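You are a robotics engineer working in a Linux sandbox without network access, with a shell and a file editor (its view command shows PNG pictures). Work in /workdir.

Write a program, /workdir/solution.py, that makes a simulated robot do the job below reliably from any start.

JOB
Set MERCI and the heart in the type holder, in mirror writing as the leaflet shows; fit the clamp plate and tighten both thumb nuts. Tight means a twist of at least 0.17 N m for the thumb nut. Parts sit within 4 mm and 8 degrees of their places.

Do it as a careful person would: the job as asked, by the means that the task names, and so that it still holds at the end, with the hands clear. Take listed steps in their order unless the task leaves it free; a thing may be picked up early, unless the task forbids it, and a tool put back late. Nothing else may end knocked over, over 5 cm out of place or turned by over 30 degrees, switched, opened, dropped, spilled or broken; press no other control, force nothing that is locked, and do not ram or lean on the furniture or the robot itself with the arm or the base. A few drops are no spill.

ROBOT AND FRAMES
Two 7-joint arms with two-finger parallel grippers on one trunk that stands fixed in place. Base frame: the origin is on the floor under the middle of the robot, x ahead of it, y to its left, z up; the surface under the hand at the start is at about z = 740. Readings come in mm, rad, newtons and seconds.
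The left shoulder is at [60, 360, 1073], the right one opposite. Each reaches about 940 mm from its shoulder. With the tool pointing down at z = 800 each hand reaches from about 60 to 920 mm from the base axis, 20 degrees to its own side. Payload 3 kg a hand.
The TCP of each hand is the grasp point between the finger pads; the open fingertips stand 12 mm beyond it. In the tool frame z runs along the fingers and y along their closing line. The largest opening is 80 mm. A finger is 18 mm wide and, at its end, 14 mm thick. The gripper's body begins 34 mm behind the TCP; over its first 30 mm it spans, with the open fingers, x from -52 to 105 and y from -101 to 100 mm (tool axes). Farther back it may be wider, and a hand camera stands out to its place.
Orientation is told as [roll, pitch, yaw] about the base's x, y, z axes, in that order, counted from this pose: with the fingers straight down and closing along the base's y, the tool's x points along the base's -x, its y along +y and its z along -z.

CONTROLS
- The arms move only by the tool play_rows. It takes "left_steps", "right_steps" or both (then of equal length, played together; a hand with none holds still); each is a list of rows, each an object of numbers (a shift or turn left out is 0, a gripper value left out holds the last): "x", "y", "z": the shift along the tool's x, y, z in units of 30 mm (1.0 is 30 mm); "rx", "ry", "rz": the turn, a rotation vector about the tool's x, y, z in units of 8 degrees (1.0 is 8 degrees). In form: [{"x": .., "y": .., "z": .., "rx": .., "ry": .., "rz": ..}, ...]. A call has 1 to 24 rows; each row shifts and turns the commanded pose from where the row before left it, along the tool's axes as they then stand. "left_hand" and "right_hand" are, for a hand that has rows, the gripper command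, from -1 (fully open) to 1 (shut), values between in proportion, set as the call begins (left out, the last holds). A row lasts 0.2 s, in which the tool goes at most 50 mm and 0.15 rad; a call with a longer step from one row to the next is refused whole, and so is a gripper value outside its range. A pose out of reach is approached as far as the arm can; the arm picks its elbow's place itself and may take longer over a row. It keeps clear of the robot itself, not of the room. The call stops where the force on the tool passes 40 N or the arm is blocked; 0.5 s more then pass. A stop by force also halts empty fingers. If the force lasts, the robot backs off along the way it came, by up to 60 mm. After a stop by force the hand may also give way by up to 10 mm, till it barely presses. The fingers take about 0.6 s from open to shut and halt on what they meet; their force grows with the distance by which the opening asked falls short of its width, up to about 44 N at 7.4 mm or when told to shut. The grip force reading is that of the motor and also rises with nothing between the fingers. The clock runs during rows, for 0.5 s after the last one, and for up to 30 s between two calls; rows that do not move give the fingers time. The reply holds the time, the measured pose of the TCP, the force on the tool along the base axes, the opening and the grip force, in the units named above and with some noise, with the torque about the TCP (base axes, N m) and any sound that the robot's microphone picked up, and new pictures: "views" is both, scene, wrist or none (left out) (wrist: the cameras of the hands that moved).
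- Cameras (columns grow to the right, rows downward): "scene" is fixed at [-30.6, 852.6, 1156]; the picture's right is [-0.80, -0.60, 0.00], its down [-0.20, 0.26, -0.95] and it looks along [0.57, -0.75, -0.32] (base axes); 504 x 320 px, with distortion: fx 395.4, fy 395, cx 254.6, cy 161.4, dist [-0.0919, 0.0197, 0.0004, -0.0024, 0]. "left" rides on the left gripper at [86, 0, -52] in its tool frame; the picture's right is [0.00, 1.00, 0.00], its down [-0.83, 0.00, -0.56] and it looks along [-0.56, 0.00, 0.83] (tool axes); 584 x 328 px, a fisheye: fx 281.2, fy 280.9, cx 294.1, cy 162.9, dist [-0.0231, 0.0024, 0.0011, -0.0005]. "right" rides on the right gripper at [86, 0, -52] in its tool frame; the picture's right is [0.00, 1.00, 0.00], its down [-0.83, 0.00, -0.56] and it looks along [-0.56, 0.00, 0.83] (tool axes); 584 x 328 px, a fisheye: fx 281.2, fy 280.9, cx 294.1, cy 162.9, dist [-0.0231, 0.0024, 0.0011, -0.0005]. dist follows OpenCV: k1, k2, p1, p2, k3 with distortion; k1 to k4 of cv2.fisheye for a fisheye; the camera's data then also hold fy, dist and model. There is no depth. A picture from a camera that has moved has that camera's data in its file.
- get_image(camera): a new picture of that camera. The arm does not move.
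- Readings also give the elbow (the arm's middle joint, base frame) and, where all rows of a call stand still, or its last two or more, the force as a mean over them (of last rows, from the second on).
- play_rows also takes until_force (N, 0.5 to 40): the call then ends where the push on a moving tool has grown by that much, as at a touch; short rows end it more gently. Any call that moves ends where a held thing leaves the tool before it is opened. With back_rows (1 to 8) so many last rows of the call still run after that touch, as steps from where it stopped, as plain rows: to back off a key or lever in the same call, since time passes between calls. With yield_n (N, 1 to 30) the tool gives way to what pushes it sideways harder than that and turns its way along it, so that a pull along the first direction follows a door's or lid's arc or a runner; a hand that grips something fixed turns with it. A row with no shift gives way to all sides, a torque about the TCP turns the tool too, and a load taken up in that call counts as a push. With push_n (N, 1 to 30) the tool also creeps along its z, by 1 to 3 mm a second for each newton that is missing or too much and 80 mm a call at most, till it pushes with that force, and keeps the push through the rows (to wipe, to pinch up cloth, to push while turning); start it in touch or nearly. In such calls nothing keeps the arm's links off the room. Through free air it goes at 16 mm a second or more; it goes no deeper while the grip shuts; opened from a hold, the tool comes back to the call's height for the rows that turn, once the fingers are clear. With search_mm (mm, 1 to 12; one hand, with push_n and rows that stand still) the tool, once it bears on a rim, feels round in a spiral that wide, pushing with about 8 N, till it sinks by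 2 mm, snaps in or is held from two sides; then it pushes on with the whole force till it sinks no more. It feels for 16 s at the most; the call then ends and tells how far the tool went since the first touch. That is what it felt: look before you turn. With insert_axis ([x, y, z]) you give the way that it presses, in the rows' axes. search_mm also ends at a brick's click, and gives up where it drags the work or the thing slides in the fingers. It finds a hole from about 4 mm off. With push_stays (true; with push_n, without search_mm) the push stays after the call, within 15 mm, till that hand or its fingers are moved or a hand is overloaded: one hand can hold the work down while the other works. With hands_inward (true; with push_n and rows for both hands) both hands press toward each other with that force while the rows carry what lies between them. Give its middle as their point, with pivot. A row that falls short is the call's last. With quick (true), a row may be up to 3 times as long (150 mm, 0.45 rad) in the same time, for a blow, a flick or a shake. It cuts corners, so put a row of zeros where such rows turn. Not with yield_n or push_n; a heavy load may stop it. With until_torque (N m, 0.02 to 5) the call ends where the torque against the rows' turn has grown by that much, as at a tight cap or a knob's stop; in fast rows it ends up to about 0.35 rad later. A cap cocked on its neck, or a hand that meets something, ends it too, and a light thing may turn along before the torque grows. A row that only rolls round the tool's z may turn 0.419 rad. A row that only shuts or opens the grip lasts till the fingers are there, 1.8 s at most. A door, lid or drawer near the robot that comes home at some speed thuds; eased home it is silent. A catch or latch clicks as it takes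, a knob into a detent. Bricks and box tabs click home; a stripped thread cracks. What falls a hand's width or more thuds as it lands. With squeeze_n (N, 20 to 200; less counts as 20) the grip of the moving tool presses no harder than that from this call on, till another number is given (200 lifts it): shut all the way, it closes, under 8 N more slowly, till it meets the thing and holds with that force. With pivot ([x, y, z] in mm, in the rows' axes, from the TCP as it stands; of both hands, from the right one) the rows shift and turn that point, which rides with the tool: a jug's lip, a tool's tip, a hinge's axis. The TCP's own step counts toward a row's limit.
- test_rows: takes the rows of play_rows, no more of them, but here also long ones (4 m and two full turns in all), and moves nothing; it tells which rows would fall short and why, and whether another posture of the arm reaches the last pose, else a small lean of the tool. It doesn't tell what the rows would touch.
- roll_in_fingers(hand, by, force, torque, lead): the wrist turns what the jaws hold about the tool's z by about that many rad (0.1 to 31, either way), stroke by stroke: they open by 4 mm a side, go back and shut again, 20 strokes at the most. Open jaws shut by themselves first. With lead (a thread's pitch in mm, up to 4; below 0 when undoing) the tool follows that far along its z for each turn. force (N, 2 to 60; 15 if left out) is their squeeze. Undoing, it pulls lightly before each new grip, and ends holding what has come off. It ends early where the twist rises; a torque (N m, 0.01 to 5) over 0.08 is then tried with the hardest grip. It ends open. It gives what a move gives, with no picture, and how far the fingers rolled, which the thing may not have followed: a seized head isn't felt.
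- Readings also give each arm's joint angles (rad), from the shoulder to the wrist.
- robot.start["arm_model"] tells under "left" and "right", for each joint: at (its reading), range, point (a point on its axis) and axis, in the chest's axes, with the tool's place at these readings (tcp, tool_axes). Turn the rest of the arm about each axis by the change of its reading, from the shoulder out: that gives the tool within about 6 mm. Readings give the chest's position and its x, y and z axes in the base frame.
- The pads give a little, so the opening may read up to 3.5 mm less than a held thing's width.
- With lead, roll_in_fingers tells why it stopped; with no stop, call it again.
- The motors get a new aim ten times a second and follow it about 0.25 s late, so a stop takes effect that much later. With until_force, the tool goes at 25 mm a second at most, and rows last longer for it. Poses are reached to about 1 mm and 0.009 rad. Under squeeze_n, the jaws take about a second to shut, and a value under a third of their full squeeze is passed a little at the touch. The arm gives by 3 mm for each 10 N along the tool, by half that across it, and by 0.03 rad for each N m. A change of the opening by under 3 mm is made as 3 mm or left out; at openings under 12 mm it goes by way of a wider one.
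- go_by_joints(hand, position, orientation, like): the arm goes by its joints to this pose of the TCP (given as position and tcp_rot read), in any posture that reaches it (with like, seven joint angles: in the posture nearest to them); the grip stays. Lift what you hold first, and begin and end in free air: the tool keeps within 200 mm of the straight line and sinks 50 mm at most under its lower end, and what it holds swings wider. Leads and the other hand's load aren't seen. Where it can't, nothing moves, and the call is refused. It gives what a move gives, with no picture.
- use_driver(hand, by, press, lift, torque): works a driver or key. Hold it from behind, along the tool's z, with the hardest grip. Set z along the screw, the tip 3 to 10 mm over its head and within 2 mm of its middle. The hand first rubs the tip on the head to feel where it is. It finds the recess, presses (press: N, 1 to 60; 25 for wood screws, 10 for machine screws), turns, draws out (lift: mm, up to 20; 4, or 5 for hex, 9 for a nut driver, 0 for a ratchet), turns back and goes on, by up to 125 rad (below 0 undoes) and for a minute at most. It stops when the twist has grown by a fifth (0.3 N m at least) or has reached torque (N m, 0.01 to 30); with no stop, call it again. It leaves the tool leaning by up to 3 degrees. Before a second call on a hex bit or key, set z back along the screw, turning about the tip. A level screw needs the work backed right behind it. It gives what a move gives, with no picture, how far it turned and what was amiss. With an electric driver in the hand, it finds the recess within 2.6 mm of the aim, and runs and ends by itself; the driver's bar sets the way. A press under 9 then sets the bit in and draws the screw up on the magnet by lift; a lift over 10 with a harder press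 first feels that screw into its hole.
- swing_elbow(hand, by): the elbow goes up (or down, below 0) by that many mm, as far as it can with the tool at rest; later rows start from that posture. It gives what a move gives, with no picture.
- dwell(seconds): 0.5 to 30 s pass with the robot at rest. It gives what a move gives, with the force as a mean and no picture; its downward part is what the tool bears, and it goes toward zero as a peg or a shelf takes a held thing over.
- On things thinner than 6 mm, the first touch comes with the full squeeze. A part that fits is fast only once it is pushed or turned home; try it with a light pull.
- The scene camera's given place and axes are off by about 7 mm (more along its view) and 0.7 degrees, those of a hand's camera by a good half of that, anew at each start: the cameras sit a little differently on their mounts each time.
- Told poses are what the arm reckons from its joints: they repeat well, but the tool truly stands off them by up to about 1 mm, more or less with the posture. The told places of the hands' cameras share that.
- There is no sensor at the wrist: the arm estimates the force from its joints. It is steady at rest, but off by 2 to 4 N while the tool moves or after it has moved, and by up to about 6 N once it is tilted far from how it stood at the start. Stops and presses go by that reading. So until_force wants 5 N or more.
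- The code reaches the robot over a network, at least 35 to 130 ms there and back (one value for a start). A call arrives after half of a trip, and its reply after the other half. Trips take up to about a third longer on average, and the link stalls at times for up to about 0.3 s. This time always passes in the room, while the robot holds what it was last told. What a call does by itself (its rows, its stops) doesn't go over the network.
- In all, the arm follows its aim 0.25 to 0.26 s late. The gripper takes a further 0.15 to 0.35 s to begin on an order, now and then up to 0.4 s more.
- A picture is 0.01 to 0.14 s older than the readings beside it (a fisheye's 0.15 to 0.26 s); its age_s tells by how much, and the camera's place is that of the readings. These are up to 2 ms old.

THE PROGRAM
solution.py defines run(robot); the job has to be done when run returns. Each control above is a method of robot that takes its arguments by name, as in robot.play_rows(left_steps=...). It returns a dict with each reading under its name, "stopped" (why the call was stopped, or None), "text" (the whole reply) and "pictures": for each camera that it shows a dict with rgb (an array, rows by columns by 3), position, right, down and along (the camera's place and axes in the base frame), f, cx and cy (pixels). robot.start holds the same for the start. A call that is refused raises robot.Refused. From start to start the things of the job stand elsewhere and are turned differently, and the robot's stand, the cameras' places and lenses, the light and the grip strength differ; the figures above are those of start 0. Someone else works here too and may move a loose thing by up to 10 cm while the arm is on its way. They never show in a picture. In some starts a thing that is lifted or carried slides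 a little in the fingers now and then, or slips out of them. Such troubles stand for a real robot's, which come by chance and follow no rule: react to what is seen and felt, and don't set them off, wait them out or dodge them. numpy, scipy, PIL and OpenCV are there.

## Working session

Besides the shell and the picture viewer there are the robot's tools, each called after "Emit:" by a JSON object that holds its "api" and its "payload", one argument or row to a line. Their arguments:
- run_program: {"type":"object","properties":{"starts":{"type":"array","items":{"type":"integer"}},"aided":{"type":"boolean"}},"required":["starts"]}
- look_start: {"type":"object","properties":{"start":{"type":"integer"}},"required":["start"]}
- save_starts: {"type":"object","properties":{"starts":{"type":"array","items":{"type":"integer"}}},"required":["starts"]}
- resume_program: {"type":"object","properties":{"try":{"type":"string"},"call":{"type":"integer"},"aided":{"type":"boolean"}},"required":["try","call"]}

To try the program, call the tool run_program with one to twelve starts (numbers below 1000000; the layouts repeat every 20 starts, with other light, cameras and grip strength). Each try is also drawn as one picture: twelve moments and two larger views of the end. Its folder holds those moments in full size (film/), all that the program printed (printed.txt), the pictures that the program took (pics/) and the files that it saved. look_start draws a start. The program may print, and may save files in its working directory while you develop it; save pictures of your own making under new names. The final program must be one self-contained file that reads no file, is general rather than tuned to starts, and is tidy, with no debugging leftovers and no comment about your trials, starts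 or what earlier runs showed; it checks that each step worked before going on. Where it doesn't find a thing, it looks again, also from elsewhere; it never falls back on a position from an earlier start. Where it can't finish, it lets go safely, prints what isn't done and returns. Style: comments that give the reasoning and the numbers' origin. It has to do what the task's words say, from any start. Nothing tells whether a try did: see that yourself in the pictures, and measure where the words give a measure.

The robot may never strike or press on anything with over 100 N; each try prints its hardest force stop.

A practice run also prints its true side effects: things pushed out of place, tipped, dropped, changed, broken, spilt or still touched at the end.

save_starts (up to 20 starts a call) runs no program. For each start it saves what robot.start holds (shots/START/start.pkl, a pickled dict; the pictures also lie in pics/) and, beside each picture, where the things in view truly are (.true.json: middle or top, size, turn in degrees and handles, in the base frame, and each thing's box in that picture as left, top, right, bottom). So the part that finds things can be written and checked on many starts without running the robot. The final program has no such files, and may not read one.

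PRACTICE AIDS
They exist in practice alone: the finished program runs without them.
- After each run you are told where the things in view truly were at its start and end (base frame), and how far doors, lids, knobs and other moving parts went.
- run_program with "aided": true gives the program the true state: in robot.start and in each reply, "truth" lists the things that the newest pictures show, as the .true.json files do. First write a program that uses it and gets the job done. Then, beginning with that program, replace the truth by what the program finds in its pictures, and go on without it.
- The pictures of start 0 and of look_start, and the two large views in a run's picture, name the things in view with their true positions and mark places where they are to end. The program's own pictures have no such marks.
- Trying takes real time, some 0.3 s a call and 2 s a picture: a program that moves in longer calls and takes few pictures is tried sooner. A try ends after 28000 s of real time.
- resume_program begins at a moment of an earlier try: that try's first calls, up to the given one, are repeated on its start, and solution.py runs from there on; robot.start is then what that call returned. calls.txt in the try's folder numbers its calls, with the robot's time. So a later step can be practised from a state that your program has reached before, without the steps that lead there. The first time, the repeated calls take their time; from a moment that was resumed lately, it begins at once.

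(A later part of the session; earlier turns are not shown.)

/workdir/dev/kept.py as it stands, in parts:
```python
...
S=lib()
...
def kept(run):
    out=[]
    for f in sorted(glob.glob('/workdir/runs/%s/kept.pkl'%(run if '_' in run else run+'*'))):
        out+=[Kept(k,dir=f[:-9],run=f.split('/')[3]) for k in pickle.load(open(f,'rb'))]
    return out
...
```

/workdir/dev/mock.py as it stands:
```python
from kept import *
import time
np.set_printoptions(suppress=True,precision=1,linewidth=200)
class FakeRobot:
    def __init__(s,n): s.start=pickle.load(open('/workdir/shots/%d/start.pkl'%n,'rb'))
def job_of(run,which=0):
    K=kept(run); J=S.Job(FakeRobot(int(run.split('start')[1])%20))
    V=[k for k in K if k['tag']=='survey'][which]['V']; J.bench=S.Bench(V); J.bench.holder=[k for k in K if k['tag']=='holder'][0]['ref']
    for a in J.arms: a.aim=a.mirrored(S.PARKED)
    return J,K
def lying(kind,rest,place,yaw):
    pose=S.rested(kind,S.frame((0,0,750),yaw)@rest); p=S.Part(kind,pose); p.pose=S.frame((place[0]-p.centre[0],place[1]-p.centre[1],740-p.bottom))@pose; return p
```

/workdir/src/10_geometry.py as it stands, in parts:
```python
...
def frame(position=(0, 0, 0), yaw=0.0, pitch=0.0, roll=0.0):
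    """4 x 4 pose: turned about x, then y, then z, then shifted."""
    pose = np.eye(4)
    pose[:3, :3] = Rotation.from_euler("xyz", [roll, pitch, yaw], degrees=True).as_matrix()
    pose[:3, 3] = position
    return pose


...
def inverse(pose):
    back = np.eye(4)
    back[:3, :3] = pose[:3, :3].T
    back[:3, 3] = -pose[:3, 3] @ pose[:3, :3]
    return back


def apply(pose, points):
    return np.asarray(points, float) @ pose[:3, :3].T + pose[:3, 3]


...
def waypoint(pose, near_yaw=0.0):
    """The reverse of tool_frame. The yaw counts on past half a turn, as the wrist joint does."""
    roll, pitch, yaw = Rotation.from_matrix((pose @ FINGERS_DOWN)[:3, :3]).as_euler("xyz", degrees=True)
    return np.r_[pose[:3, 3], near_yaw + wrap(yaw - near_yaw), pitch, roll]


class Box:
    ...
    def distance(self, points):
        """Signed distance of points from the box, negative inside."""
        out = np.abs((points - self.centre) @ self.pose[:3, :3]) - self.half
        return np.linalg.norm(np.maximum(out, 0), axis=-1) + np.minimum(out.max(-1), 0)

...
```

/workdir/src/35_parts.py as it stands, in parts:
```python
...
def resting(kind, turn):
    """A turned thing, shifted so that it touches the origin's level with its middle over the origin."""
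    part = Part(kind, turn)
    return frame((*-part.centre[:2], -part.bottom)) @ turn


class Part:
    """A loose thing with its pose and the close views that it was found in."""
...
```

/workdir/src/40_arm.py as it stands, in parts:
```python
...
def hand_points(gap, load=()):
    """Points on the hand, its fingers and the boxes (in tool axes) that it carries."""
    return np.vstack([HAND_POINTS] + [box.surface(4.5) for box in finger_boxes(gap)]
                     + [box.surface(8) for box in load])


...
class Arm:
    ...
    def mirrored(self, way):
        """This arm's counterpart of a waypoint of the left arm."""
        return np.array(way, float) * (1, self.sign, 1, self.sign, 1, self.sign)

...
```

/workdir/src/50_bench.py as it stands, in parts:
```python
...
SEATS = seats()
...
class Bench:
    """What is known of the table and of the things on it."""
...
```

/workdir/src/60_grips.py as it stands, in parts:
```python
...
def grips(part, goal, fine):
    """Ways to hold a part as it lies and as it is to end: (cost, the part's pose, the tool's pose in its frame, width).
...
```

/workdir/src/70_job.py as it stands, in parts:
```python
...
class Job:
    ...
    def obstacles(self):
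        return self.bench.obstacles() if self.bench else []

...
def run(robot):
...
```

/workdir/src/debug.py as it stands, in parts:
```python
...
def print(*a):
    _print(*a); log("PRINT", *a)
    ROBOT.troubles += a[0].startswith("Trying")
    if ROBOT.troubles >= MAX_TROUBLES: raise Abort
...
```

View /workdir/pics/m1.png

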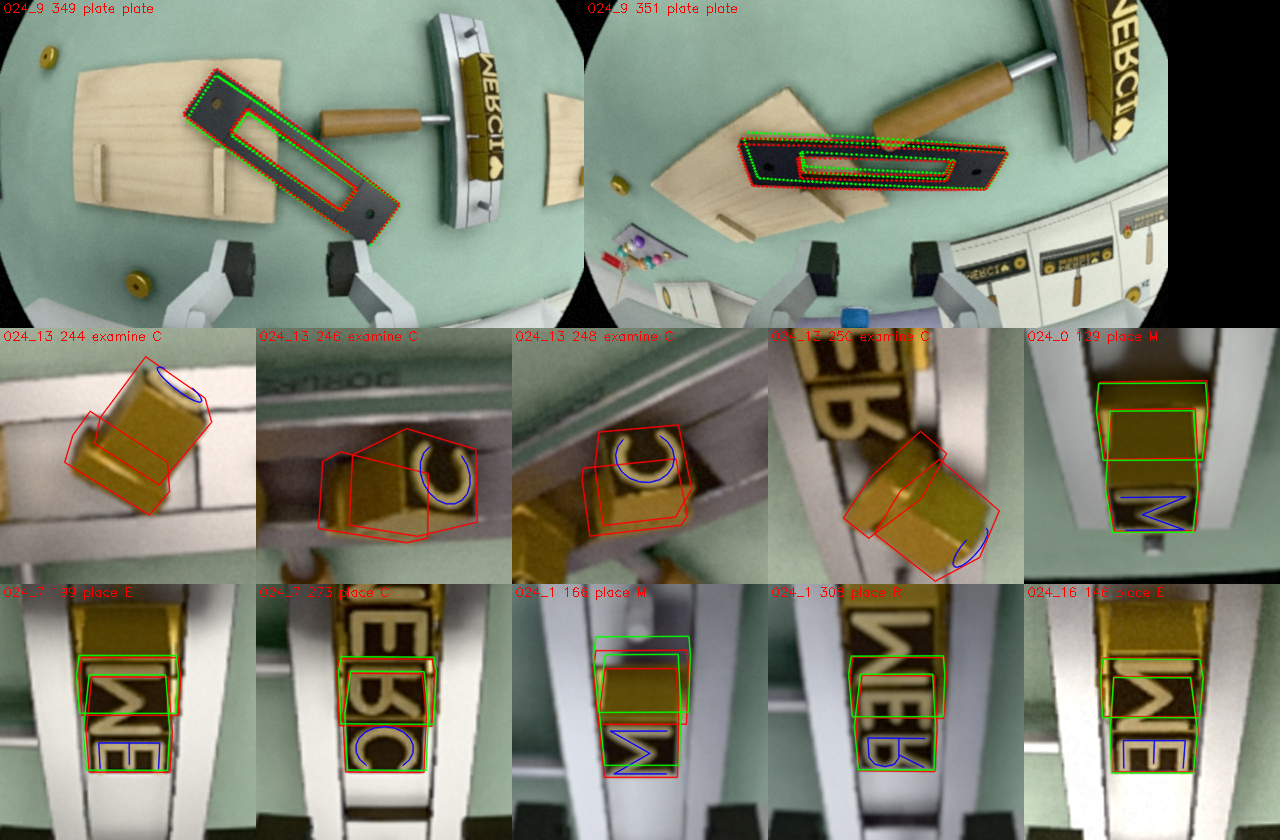

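```bash
cd /workdir && cat >> dev/mock.py <<'EOF'
def state(run,n):
    """Job and Bench as they were at call n (roughly)"""
    K=[k for k in kept(run) if k['n']<=n]; J=S.Job(FakeRobot(int(run.split('start')[1])%20))
    J.bench=B=S.Bench([k for k in K if k['tag']=='survey'][0]['V']); B.views=[k for k in K if k['tag']=='survey'][-1]['V']
    B.holder=[k for k in K if k['tag']=='holder'][-1]['ref']
    for a in J.arms: a.aim=a.mirrored(S.PARKED)
    return J,B,K
def part_of(k):
    p=S.Part(k['kind'],k['pose'],k['V']); p.marked=0.9; return p
EOF
cat > dev/t37.py <<'EOF'
from mock import *
J,B,K=state('024_start13',255)
for n in 'MER': B.fitted[n]=S.Part(n,B.holder@S.SEATS[n])
p=part_of([k for k in K if k['tag']=='examine' and k['n']==250][0]); B.loose=[p]
print(S.inverse(B.holder)@p.pose*[10,10,10,1],p.bottom)
things=B.obstacles(p,0.0)[1:]
for rest in [S.frame(),S.frame(pitch=10),S.frame(pitch=-10)]+[S.frame(pitch=90)@S.frame(yaw=s) for s in (0,90,180,270)]:
    G=list(S.grips(p,S.frame((0,0,740))@S.resting('C',rest),False)); print(len(G))
    for c,q,g,w in G[::max(1,len(G)//6)]:
        way=S.waypoint(q@g); pts=S.apply(q@g,S.hand_points(w+S.PLAY)); d=[b.distance(pts).min() for b in things]
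        print('  ',round(c,2),way,g[:3,3],w,'min',round(min(d),1),np.argmin(d),len(things))
EOF
python3 dev/t37.py
```

```text
[[  0.6  -7.8  -6.2 -25.8]
 [  3.7   6.   -7.1   1. ]
 [  9.3  -1.9   3.2  21.5]
 [  0.    0.    0.    1. ]] 752.0
22
   3.9 [398.7  39.5 783.7 -24.8 -38.1 -13.9] [14.  0. 29.] 18.0 min -0.6 8 18
   3.14 [400.   38.1 781.6 -27.  -30.3 -12.6] [12.5  0.  26.5] 18.0 min -0.2 8 18
   2.98 [401.2  37.3 781.1 -28.9 -22.5 -11.8] [12.5  0.  25. ] 18.0 min -0.5 8 18
   2.81 [401.2  37.3 781.1 -29.7 -18.6 -11.5] [12.5  0.  25. ] 18.0 min -0.4 8 18
   1.47 [394.4  39.9 773.1 154.1  34.2  13.2] [ 2.5 -0.  29. ] 18.0 min -6.4 5 18
   3.19 [400.   38.1 781.6 155.2  38.1  13.9] [12.5 -0.  26.5] 18.0 min -0.2 8 18
   1.45 [394.1  40.2 773.2 158.   45.9  15.7] [ 2.5 -0.  29.5] 18.0 min -6.1 5 18
   3.5 [400.2  38.1 782.  159.6  49.7  17. ] [13.  -0.  26.5] 18.0 min -0.3 8 18
11
   4.1 [398.7  39.5 783.7 -24.8 -38.1 -13.9] [14.  0. 29.] 18.0 min -0.6 8 18
   1.8 [397.6  38.6 776.6 -25.9 -34.2 -13.2] [ 7.  0. 27.] 18.0 min -2.9 5 18
   1.67 [394.4  39.9 773.1 -27.  -30.3 -12.6] [ 2.5  0.  29. ] 18.0 min -6.4 5 18
   3.34 [400.   38.1 781.6 -27.  -30.3 -12.6] [12.5  0.  26.5] 18.0 min -0.2 8 18
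   3.2 [390.3  43.  774.8 155.2  38.1  13.9] [ 2.5 -0.  34.5] 18.0 min -4.7 5 18
   1.66 [394.4  39.9 773.1 156.5  42.   14.7] [ 2.5 -0.  29. ] 18.0 min -6.4 5 18
   3.54 [397.8  39.6 781.4 156.5  42.   14.7] [11.5 -0.  29. ] 18.0 min -1.1 8 18
   1.65 [394.1  40.2 773.2 158.   45.9  15.7] [ 2.5 -0.  29.5] 18.0 min -6.1 5 18
   3.49 [399.1  38.7 781.4 158.   45.9  15.7] [12.  -0.  27.5] 18.0 min 0.1 8 18
   1.67 [394.2  40.2 773.7 159.6  49.7  17. ] [ 3.  -0.  29.5] 18.0 min -5.4 5 18
   3.7 [400.2  38.1 782.  159.6  49.7  17. ] [13.  -0.  26.5] 18.0 min -0.3 8 18
32
   3.7 [398.7  39.5 783.7 -24.8 -38.1 -13.9] [14.  0. 29.] 18.0 min -0.6 8 18
   2.89 [400.4  37.9 781.4 -28.  -26.4 -12.2] [12.5  0.  26. ] 18.0 min -0.2 8 18
   2.42 [401.4  37.  780.4 -30.6 -14.7 -11.2] [12.   0.  24.5] 18.0 min -0.5 8 18
   3.59 [394.   42.  780.8 150.3  18.6  11.5] [ 9.5 -0.  33. ] 18.0 min -0.8 8 18
   1.27 [394.4  39.9 773.1 153.   30.3  12.6] [ 2.5 -0.  29. ] 18.0 min -6.4 5 18
   2.99 [400.   38.1 781.6 155.2  38.1  13.9] [12.5 -0.  26.5] 18.0 min -0.2 8 18
   1.27 [394.2  40.2 773.7 159.6  49.7  17. ] [ 3.  -0.  29.5] 18.0 min -5.4 5 18
0
0
68
   2.52 [402.1  36.7 781.2 -30.6 -14.7 -11.2] [13.  0. 24.] 18.0 min -1.2 8 18
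   1.5 [402.9  35.9 779.8 -35.2   8.9 -11. ] [12.   0.  22.5] 18.0 min -0.9 8 18
   2.6 [402.7  36.4 781.5 -39.4  28.5 -12.4] [13.5  0.  23.5] 18.0 min -0.2 8 18
   2.57 [402.1  36.4 780.1 138.4 -36.3  13.5] [12.  -0.  23.5] 18.0 min -0.6 8 18
   1.61 [403.   35.9 780.3 144.  -12.8  11.2] [12.5 -0.  22.5] 18.0 min -1.0 8 18
   1.6 [401.9  36.5 779.7 147.9   6.8  11. ] [11.5 -0.  23.5] 18.0 min -1.0 8 18
   2.15 [399.5  37.7 778.  153.   30.3  12.6] [ 9.  -0.  25.5] 18.0 min -1.5 5 18
0
```

```bash
cd /workdir && ls && ls src dev && wc -l src/*.py && cat build.sh
```

```text
__pycache__
build.sh
dev
pics
runs
shots
solution.py
src
start0
dev:
ba.py
ba2.py
base.py
cam.py
data.py
e1_left.npy
e1_right.npy
edit1.py
edit2.py
ex1.py
ex2.py
ex3.py
h1.py
kept.py
layouts.py
mock.py
mont.py
mounts.pkl
pick.py
pm.py
show.py
sub.py
t1.py
t10.py
t11.py
t12.py
t13.py
t14.py
t2.py
t20.py
t21.py
t22.py
t23.py
t24.py
t25.py
t26.py
t27.py
t28.py
t29.py
t3.py
t30.py
t31.py
t32.py
t33.py
t34.py
t35.py
t36.py
t37.py
t4.py
t5.py
t6.py
t7.py
t8.py
t9.py

src:
10_geometry.py
20_camera.py
25_fit.py
30_things.py
35_parts.py
40_arm.py
50_bench.py
60_grips.py
70_job.py
collect.py
debug.py
ex1.py
ex2.py
ex3.py
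ex4.py
ex_common.py
tmp_view.py
   118 src/10_geometry.py
   140 src/20_camera.py
   171 src/25_fit.py
    63 src/30_things.py
   258 src/35_parts.py
   311 src/40_arm.py
   153 src/50_bench.py
   126 src/60_grips.py
   571 src/70_job.py
    62 src/collect.py
    55 src/debug.py
    38 src/ex1.py
    48 src/ex2.py
    13 src/ex3.py
    26 src/ex4.py
    31 src/ex_common.py
     6 src/tmp_view.py
  2190 total
#!/bin/bash
# build.sh [final]: concatenates the sources; the final build leaves the logging lines out
cd /workdir
if [ "$1" = final ]; then cat src/[0-9]*.py | grep -v -E '^\s*(log|keep)\(' > solution.py
else cat src/[0-9]*.py src/debug.py "$@" > solution.py; fi
python3 -m py_compile solution.py && wc -l solution.py
```

```bash
cd /workdir && cat src/10_geometry.py src/20_camera.py src/25_fit.py
```

```text
import copy
import itertools
from functools import cache, cached_property, partial

import cv2
import numpy as np
from scipy.spatial.transform import Rotation

# Lengths are in mm and angles in degrees, unless a name or a comment says otherwise.
TABLE = 740.0
UP = np.array([0.0, 0.0, 1.0])


class Trouble(Exception):
    """A step did not work out; the caller may look again and retry."""


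# ----------------------------------------------------------------------------- frames and boxes

def frame(position=(0, 0, 0), yaw=0.0, pitch=0.0, roll=0.0):
    """4 x 4 pose: turned about x, then y, then z, then shifted."""
    pose = np.eye(4)
    pose[:3, :3] = Rotation.from_euler("xyz", [roll, pitch, yaw], degrees=True).as_matrix()
    pose[:3, 3] = position
    return pose


def nudge(step):
    """The small motion given by a shift and a rotation vector (rad)."""
    pose = np.eye(4)
    pose[:3, :3] = cv2.Rodrigues(np.array(step[3:6], float))[0]
    pose[:3, 3] = step[:3]
    return pose


def inverse(pose):
    back = np.eye(4)
    back[:3, :3] = pose[:3, :3].T
    back[:3, 3] = -pose[:3, 3] @ pose[:3, :3]
    return back


def apply(pose, points):
    return np.asarray(points, float) @ pose[:3, :3].T + pose[:3, 3]


def unit(v):
    return v / (np.linalg.norm(v, axis=-1, keepdims=True) + 1e-12)


def wrap(angle, period=360.0):
    return (angle + period / 2) % period - period / 2


def yaw_of(pose):
    return np.degrees(np.arctan2(pose[1, 0], pose[0, 0]))


def tilt_of(pose):
    return np.degrees(np.arccos(np.clip(pose[2, 2], -1, 1)))


def turn_between(a, b):
    return np.degrees(np.arccos(np.clip((np.sum(a[:3, :3] * b[:3, :3]) - 1) / 2, -1, 1)))


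def apart(a, b):
    """Distance over the table between two poses."""
    return np.hypot(*(a[:2, 3] - b[:2, 3]))


FINGERS_DOWN = np.diag([-1.0, 1.0, -1.0, 1.0])


def tool_frame(way):
    """Pose of a waypoint (x, y, z, yaw, pitch, roll). A positive pitch lifts the camera's side."""
    return frame(way[:3], *way[3:]) @ FINGERS_DOWN


def waypoint(pose, near_yaw=0.0):
    """The reverse of tool_frame. The yaw counts on past half a turn, as the wrist joint does."""
    roll, pitch, yaw = Rotation.from_matrix((pose @ FINGERS_DOWN)[:3, :3]).as_euler("xyz", degrees=True)
    return np.r_[pose[:3, 3], near_yaw + wrap(yaw - near_yaw), pitch, roll]


class Box:
    """A box given by its extents along the axes of a pose."""

    def __init__(self, x, y, z, pose=None):
        self.low, self.high = np.array([x, y, z], float).T
        self.pose = np.eye(4) if pose is None else pose
        self.half = (self.high - self.low) / 2
        self.centre = apply(self.pose, (self.high + self.low) / 2)

    def at(self, pose, grown=0.0):
        return Box(*np.c_[self.low - grown, self.high + grown], pose @ self.pose)

    def corners(self):
        return apply(self.pose, list(itertools.product(*np.c_[self.low, self.high])))

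    def surface(self, spacing):
        ticks = [np.linspace(a, b, int(np.ceil((b - a) / spacing)) + 1) for a, b in zip(self.low, self.high)]
        points = np.stack(np.meshgrid(*ticks), -1).reshape(-1, 3)
        return apply(self.pose, points[((points == self.low) | (points == self.high)).any(1)])

    def distance(self, points):
        """Signed distance of points from the box, negative inside."""
        out = np.abs((points - self.centre) @ self.pose[:3, :3]) - self.half
        return np.linalg.norm(np.maximum(out, 0), axis=-1) + np.minimum(out.max(-1), 0)

    def hides(self, eye, points):
        """Whether the box stands between the eye and each point."""
        start = (eye - self.centre) @ self.pose[:3, :3]
        along = (points - eye) @ self.pose[:3, :3] + 1e-9
        a, b = (-self.half - start) / along, (self.half - start) / along
        enter, leave = np.minimum(a, b).max(-1), np.maximum(a, b).min(-1)
        return (enter < leave) & (leave > 0) & (enter < 1)


# ----------------------------------------------------------------------------- cameras and pictures

def ramp(values, low, high):
    """0 at low, 1 at high and straight in between."""
    return np.clip((values - low) / (high - low), 0, 1)


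def sample(image, pixels):
    """Bilinear look-up for an array of pixel positions."""
    flat = pixels.reshape(-1, pixels.shape[-2], 2).astype(np.float32)
    values = cv2.remap(image, flat, None, cv2.INTER_LINEAR, borderMode=cv2.BORDER_REPLICATE)
    return values.reshape(pixels.shape[:-1] + image.shape[2:])


class Eye:
    """A hand's fisheye camera. Its told mount is several mm off and is corrected by calibrate()."""

    def __init__(self, tool, picture):
        camera = np.eye(4)
        axes = np.array([picture[name] for name in ("right", "down", "along")]).T
        camera[:3, :3] = Rotation.from_matrix(axes).as_matrix()
        camera[:3, 3] = picture["position"]
        self.told = inverse(tool) @ camera
        self.mount = self.told.copy()
        self.focal = np.array([picture["f"], picture["fy"]])
        self.centre = np.array([picture["cx"], picture["cy"]])
        self.dist = list(picture["dist"])
        self.size = np.array(picture["rgb"].shape[1::-1])

    def stretch(self, angle):
        k, square = self.dist, angle * angle
        return 1 + square * (k[0] + square * (k[1] + square * (k[2] + square * k[3])))

    def pixels(self, points):
        """Where points given in the camera's axes show."""
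        off_axis = np.hypot(points[..., 0], points[..., 1]) + 1e-9
        angle = np.arctan2(off_axis, points[..., 2])
        return points[..., :2] * (angle * self.stretch(angle) / off_axis)[..., None] * self.focal + self.centre

    def rays(self, pixels):
        flat = (pixels - self.centre) / self.focal
        angle = radius = np.linalg.norm(flat, axis=-1, keepdims=True) + 1e-9
        for _ in range(4):
            angle = radius / self.stretch(angle)
        return np.concatenate([flat * np.sin(angle) / radius, np.cos(angle)], -1)

    def shows(self, pixels):
        # The corners of the picture are black beyond about 295 px from its centre.
        inside = ((pixels > 2) & (pixels < self.size - 3)).all(-1)
        return inside & (np.linalg.norm(pixels - self.centre, axis=-1) < 285)


class View:
    """One picture with the pose that it was taken from.

    Exposure and colour cast differ between cameras, so colours are told relative to the green table,
    which fills a third or more of every picture: red and blue are the logs of those channels over green,
    light is the log of the brightness. In these terms steel and paper are at red 0.2, blue 0.05 to 0.12,
    the pale boards at 0.3, -0.1, brass at 0.2 to 0.5, below -0.6, and the handle at 0.5, -0.9.
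    """

    def __init__(self, eye, tool, gap, picture):
        self.eye, self.tool, self.gap, self.rgb = eye, tool, gap, picture["rgb"]
        self.in_front = [box.at(tool, 1.0) for box in finger_boxes(gap)]
        logs = np.log(cv2.GaussianBlur(self.rgb.astype(np.float32), (0, 0), 0.7) + 10)
        light, red, blue = logs[..., 1], logs[..., 0] - logs[..., 1], logs[..., 2] - logs[..., 1]
        green = (red < -0.08) & (blue > -0.45) & (blue < 0.1) & (light > np.log(60))
        if green.mean() < 0.02:
            green = light > 0
        self.light, self.red, self.blue = (c - np.median(c[green]) for c in (light, red, blue))
        self.level = float(np.median(self.rgb[..., 1][green])) + 1

    @property
    def camera(self):
        return self.tool @ self.eye.mount

    @property
    def origin(self):
        return self.camera[:3, 3]

    def project(self, points):
        return self.eye.pixels(apply(inverse(self.camera), points))

    def on_level(self, pixels, z):
        """Where the rays through pixels meet a level plane."""
        rays = self.eye.rays(np.asarray(pixels, float)) @ self.camera[:3, :3].T
        return self.origin + rays * (z - self.origin[2]) / np.minimum(rays[..., 2:], -0.01)

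    def sees(self, points, others=()):
        """Which points lie in the picture, hidden neither by the hand nor by other boxes."""
        seen = self.eye.shows(self.project(points))
        for box in self.in_front + list(others):
            seen &= ~box.hides(self.origin, points)
        return seen

    @cached_property
    def tones(self):
        """Brightness and two colour differences. They are linear in the picture, so blur moves no edge."""
        mix = np.array([[0.3, 0.6, 0.1], [2, -2, 0], [0, -1, 1]], np.float32)
        return cv2.GaussianBlur(self.rgb.astype(np.float32), (0, 0), 0.6) @ mix.T / self.level

    # How much each pixel looks like a material, from 0 to 1.

    @cached_property
    def dark(self):
        return ramp(self.light, -0.7, -1.1)

    @cached_property
    def table(self):
        return ramp(self.red, 0.12, 0.05) * ramp(self.blue, -0.5, -0.3) * ramp(self.light, -1.5, -1.2)

    @cached_property
    def yellow(self):
        """Brass, and the cream of the letters at blue -0.3."""
        return ramp(self.blue, -0.17, -0.27) * (1 - self.table)

    @cached_property
    def part(self):
        return np.maximum(self.yellow, self.dark * (1 - self.table))

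    @cached_property
    def wood(self):
        return ramp(self.red, 0.2, 0.26) * ramp(self.blue, 0.02, -0.03) * (1 - self.part)

    @property
    def other(self):
        return (1 - self.table) * (1 - self.wood)

    @property
    def grey(self):
        return ramp(self.red, 0.06, 0.12) * ramp(self.blue, -0.08, -0.01)

    @property
    def paper(self):
        return self.grey * ramp(self.blue, 0.24, 0.17) * ramp(self.light, -0.9, -0.6)

    @property
    def brown(self):
        return ramp(self.blue, -0.3, -0.5) * ramp(self.red, 0.3, 0.4)

# ----------------------------------------------------------------------------- fitting shapes to pictures

def rectangle(half_x, half_y, z):
    """Corners, anticlockwise from above."""
    return [(-half_x, -half_y, z), (half_x, -half_y, z), (half_x, half_y, z), (-half_x, half_y, z), (-half_x, -half_y, z)]


def circle(radius, z, x=0.0):
    angles = np.linspace(0, 2 * np.pi, 17)
    return np.c_[x + radius * np.cos(angles), radius * np.sin(angles), np.full(17, z)]


class Shape:
    """A rigid thing: the boxes that it fills and the lines on it that show as edges.

    With dark, the thing is black and lies to the left of each line as the camera sees it. Its outline is
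    that of the hulls: convex bodies given by their corners, the boxes unless told otherwise.
    """

    def __init__(self, boxes, lines=(), spacing=3.0, dark=False, hulls=None):
        self.boxes, self.dark = boxes, dark
        self.hulls = np.array(hulls or [box.corners() for box in boxes])
        points, tangents = [], []
        for line in lines:
            line = np.array(line, float)
            for a, b in zip(line, line[1:]):
                count = max(1, round(np.linalg.norm(b - a) / spacing))
                points += [a + (b - a) * (i + 0.5) / count for i in range(count)]
                tangents += [unit(b - a)] * count
        self.points, self.tangents = np.array(points), np.array(tangents)

    @cached_property
    def middle(self):
        return (self.hulls.min((0, 1)) + self.hulls.max((0, 1))) / 2

    def at(self, pose, grown=0.0):
        return [box.at(pose, grown) for box in self.boxes]

    def moved(self, pose):
        """Its boxes and edges in another frame."""
        other = copy.copy(self)
        other.boxes, other.points, other.tangents = self.at(pose), apply(pose, self.points), self.tangents @ pose[:3, :3].T
        return other


class Edges:
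    """The edges found in one view near those of a shape, and how they would move with it and with the camera."""

    def __init__(self, shape, pose, view, reach, hiding=(), on_hand=False):
        world = apply(pose, shape.points)
        seen = view.eye.shows(view.project(world)) if on_hand else view.sees(world, hiding)
        if shape.dark:
            # Between two black faces no edge shows, so the thing must not lie behind the edge either.
            for box in shape.at(pose, -0.2):
                seen &= ~box.hides(view.origin, 2 * world - view.origin)
        self.count = int(seen.sum())
        to_camera = inverse(view.camera) @ pose
        local, turn = shape.points[seen], to_camera[:3, :3]
        points = apply(to_camera, local)
        pixels = view.eye.pixels(points)
        slopes = (view.eye.pixels(points[:, None] + 0.01 * np.eye(3)) - pixels[:, None]) / 0.01
        along = unit(np.einsum("nk,nkd->nd", shape.tangents[seen] @ turn.T, slopes))
        right = np.c_[-along[:, 1], along[:, 0]]
        pull = np.einsum("nkd,nd->nk", slopes, right)
        self.by_pose = np.c_[pull @ turn, np.cross(local, pull @ turn)]
        self.by_mount = -np.c_[pull, np.cross(points, pull)]
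        self.offsets, self.weights = np.zeros(self.count), np.zeros(self.count)
        if self.count:
            self.search(view, pixels, along, right, reach, shape.dark)

    def search(self, view, pixels, along, right, reach, dark):
        steps = np.arange(-reach - 1.5, reach + 1.6, 0.5)
        across = pixels[:, None] + steps[:, None] * right[:, None]
        tones = np.mean([sample(view.tones, across + side * along[:, None]) for side in (-1, 0, 1)], 0)
        change = tones[:, 4:] - tones[:, :-4]
        strength = np.maximum(change[..., 0], 0) if dark else np.linalg.norm(change, axis=-1)
        before, middle, after = strength[:, :-2], strength[:, 1:-1], strength[:, 2:]
        steps = steps[3:-3]
        crests = middle * (middle > before) * (middle >= after)
        # Of two edges the nearer one wins, unless the other is far stronger.
        rows, best = np.arange(self.count), np.argmax(np.sqrt(crests) * (1 - 0.5 * (steps / reach) ** 2), 1)
        before, middle, after = before[rows, best], middle[rows, best], after[rows, best]
        self.offsets = steps[best] + 0.25 * np.clip((after - before) / (2 * middle - before - after + 1e-9), -1, 1)
        self.weights = ramp(crests[rows, best], 0.03, 0.15)

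    def robust(self, scale):
        return self.weights / (1 + (self.offsets / scale) ** 2) ** 2


def solve(terms, deviation, leeway):
    """One Gauss-Newton step for (rows, edges, scale) terms, drawn to a prior of the given leeway."""
    normal, side = np.diag(1 / leeway ** 2), -deviation / leeway ** 2
    for rows, edges, scale in terms:
        # Neighbouring edge points err together, so each counts as if it were a whole pixel off.
        weighted = rows.T * edges.robust(scale)
        normal, side = normal + weighted @ rows, side + weighted @ edges.offsets
    return np.linalg.solve(normal, side)


def step_between(a, b):
    step = inverse(a) @ b
    return np.r_[step[:3, 3], Rotation.from_matrix(step[:3, :3]).as_rotvec()]


# How far a pose may move along and about its own axes (mm, rad).
ON_LEVEL = np.array([20, 20, 1e-3, 1e-5, 1e-5, 0.3])
ANYHOW = np.array([10, 10, 10, 0.3, 0.3, 0.3])


def agreement(found):
    """The share of a shape's edge points at which an edge shows."""
    agreeing = sum(np.sum((edges.weights > 0.3) & (np.abs(edges.offsets) < 1.3)) for edges in found)
    return agreeing / max(20, sum(edges.count for edges in found))


def align(shapes, pose, views, leeway, reaches=(4, 3, 2, 2), others=()):
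    """Move some shapes together till their edges lie on those in the views. Also tells what share of them does."""
    first = pose
    for reach in reaches:
        for _ in range(2):
            hiding = list(others) + [box for shape in shapes for box in shape.at(pose, -0.2)]
            found = [Edges(shape, pose, view, reach, hiding) for shape in shapes for view in views]
            pose = pose @ nudge(solve([(e.by_pose, e, 0.6 * reach) for e in found], step_between(first, pose), leeway))
    return pose, agreement(found)


CELL = 3.0


def grid(x, y, z):
    """Points CELL apart over a rectangle; rows run along x."""
    return np.stack(np.broadcast_arrays(np.arange(*x, CELL)[None], np.arange(*y, CELL)[:, None], float(z)), -1)


def chart(views, points, material):
    """A map of where the views show a material, from 1 (all do) to -1 (none does). Steep views count most."""
    total, weights = 0, 1e-4
    for view in views:
        weight = view.sees(points) * unit(view.origin - points)[..., 2] ** 4
        total, weights = total + weight * (2 * sample(getattr(view, material), view.project(points)) - 1), weights + weight
    return (total / weights).astype(np.float32)


def peaks(score, least, spacing):
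    """Indices of the local maxima of a map that reach a least value, the highest first."""
    tops = (score == cv2.dilate(score, np.ones((2 * int(spacing / CELL) + 1,) * 2))) & (score > least)
    return sorted(zip(*np.nonzero(tops)), key=lambda index: -score[index])


def match(views, points, pattern, yaws):
    """Places (score, pose) where a flat pattern fits, the best first.

    The pattern lists, for each material, rectangles (x0, x1, y0, y1) that should show it and ones that
    should not. A score of 1 means that all do so.
    """
    charts = {material: chart(views, points, material) for material in pattern}
    radius = max(np.hypot(max(-r[0], r[1]), max(-r[2], r[3])) for both in pattern.values() for rs in both for r in rs)
    radius -= radius % CELL
    around = grid((-radius, radius + 1), (-radius, radius + 1), 0)
    best, best_yaw = np.full(points.shape[:2], -1.0), np.zeros(points.shape[:2])
    for yaw in yaws:
        x, y, _ = np.moveaxis(apply(frame(yaw=-yaw), around), -1, 0)
        score = 0
        for material, both in pattern.items():
            masks = [np.any([(x >= r[0]) & (x < r[1]) & (y >= r[2]) & (y < r[3]) for r in rs], 0) for rs in both]
            kernel = (masks[0] / masks[0].sum() - masks[1] / masks[1].sum()) / (2 * len(pattern))
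            score = score + cv2.filter2D(charts[material], -1, kernel.astype(np.float32), borderType=cv2.BORDER_CONSTANT)
        best_yaw[score > best] = yaw
        best = np.maximum(best, score)
    return [(best[at], frame((*points[at][:2], TABLE), best_yaw[at])) for at in peaks(best, 0.25, 60)]
```

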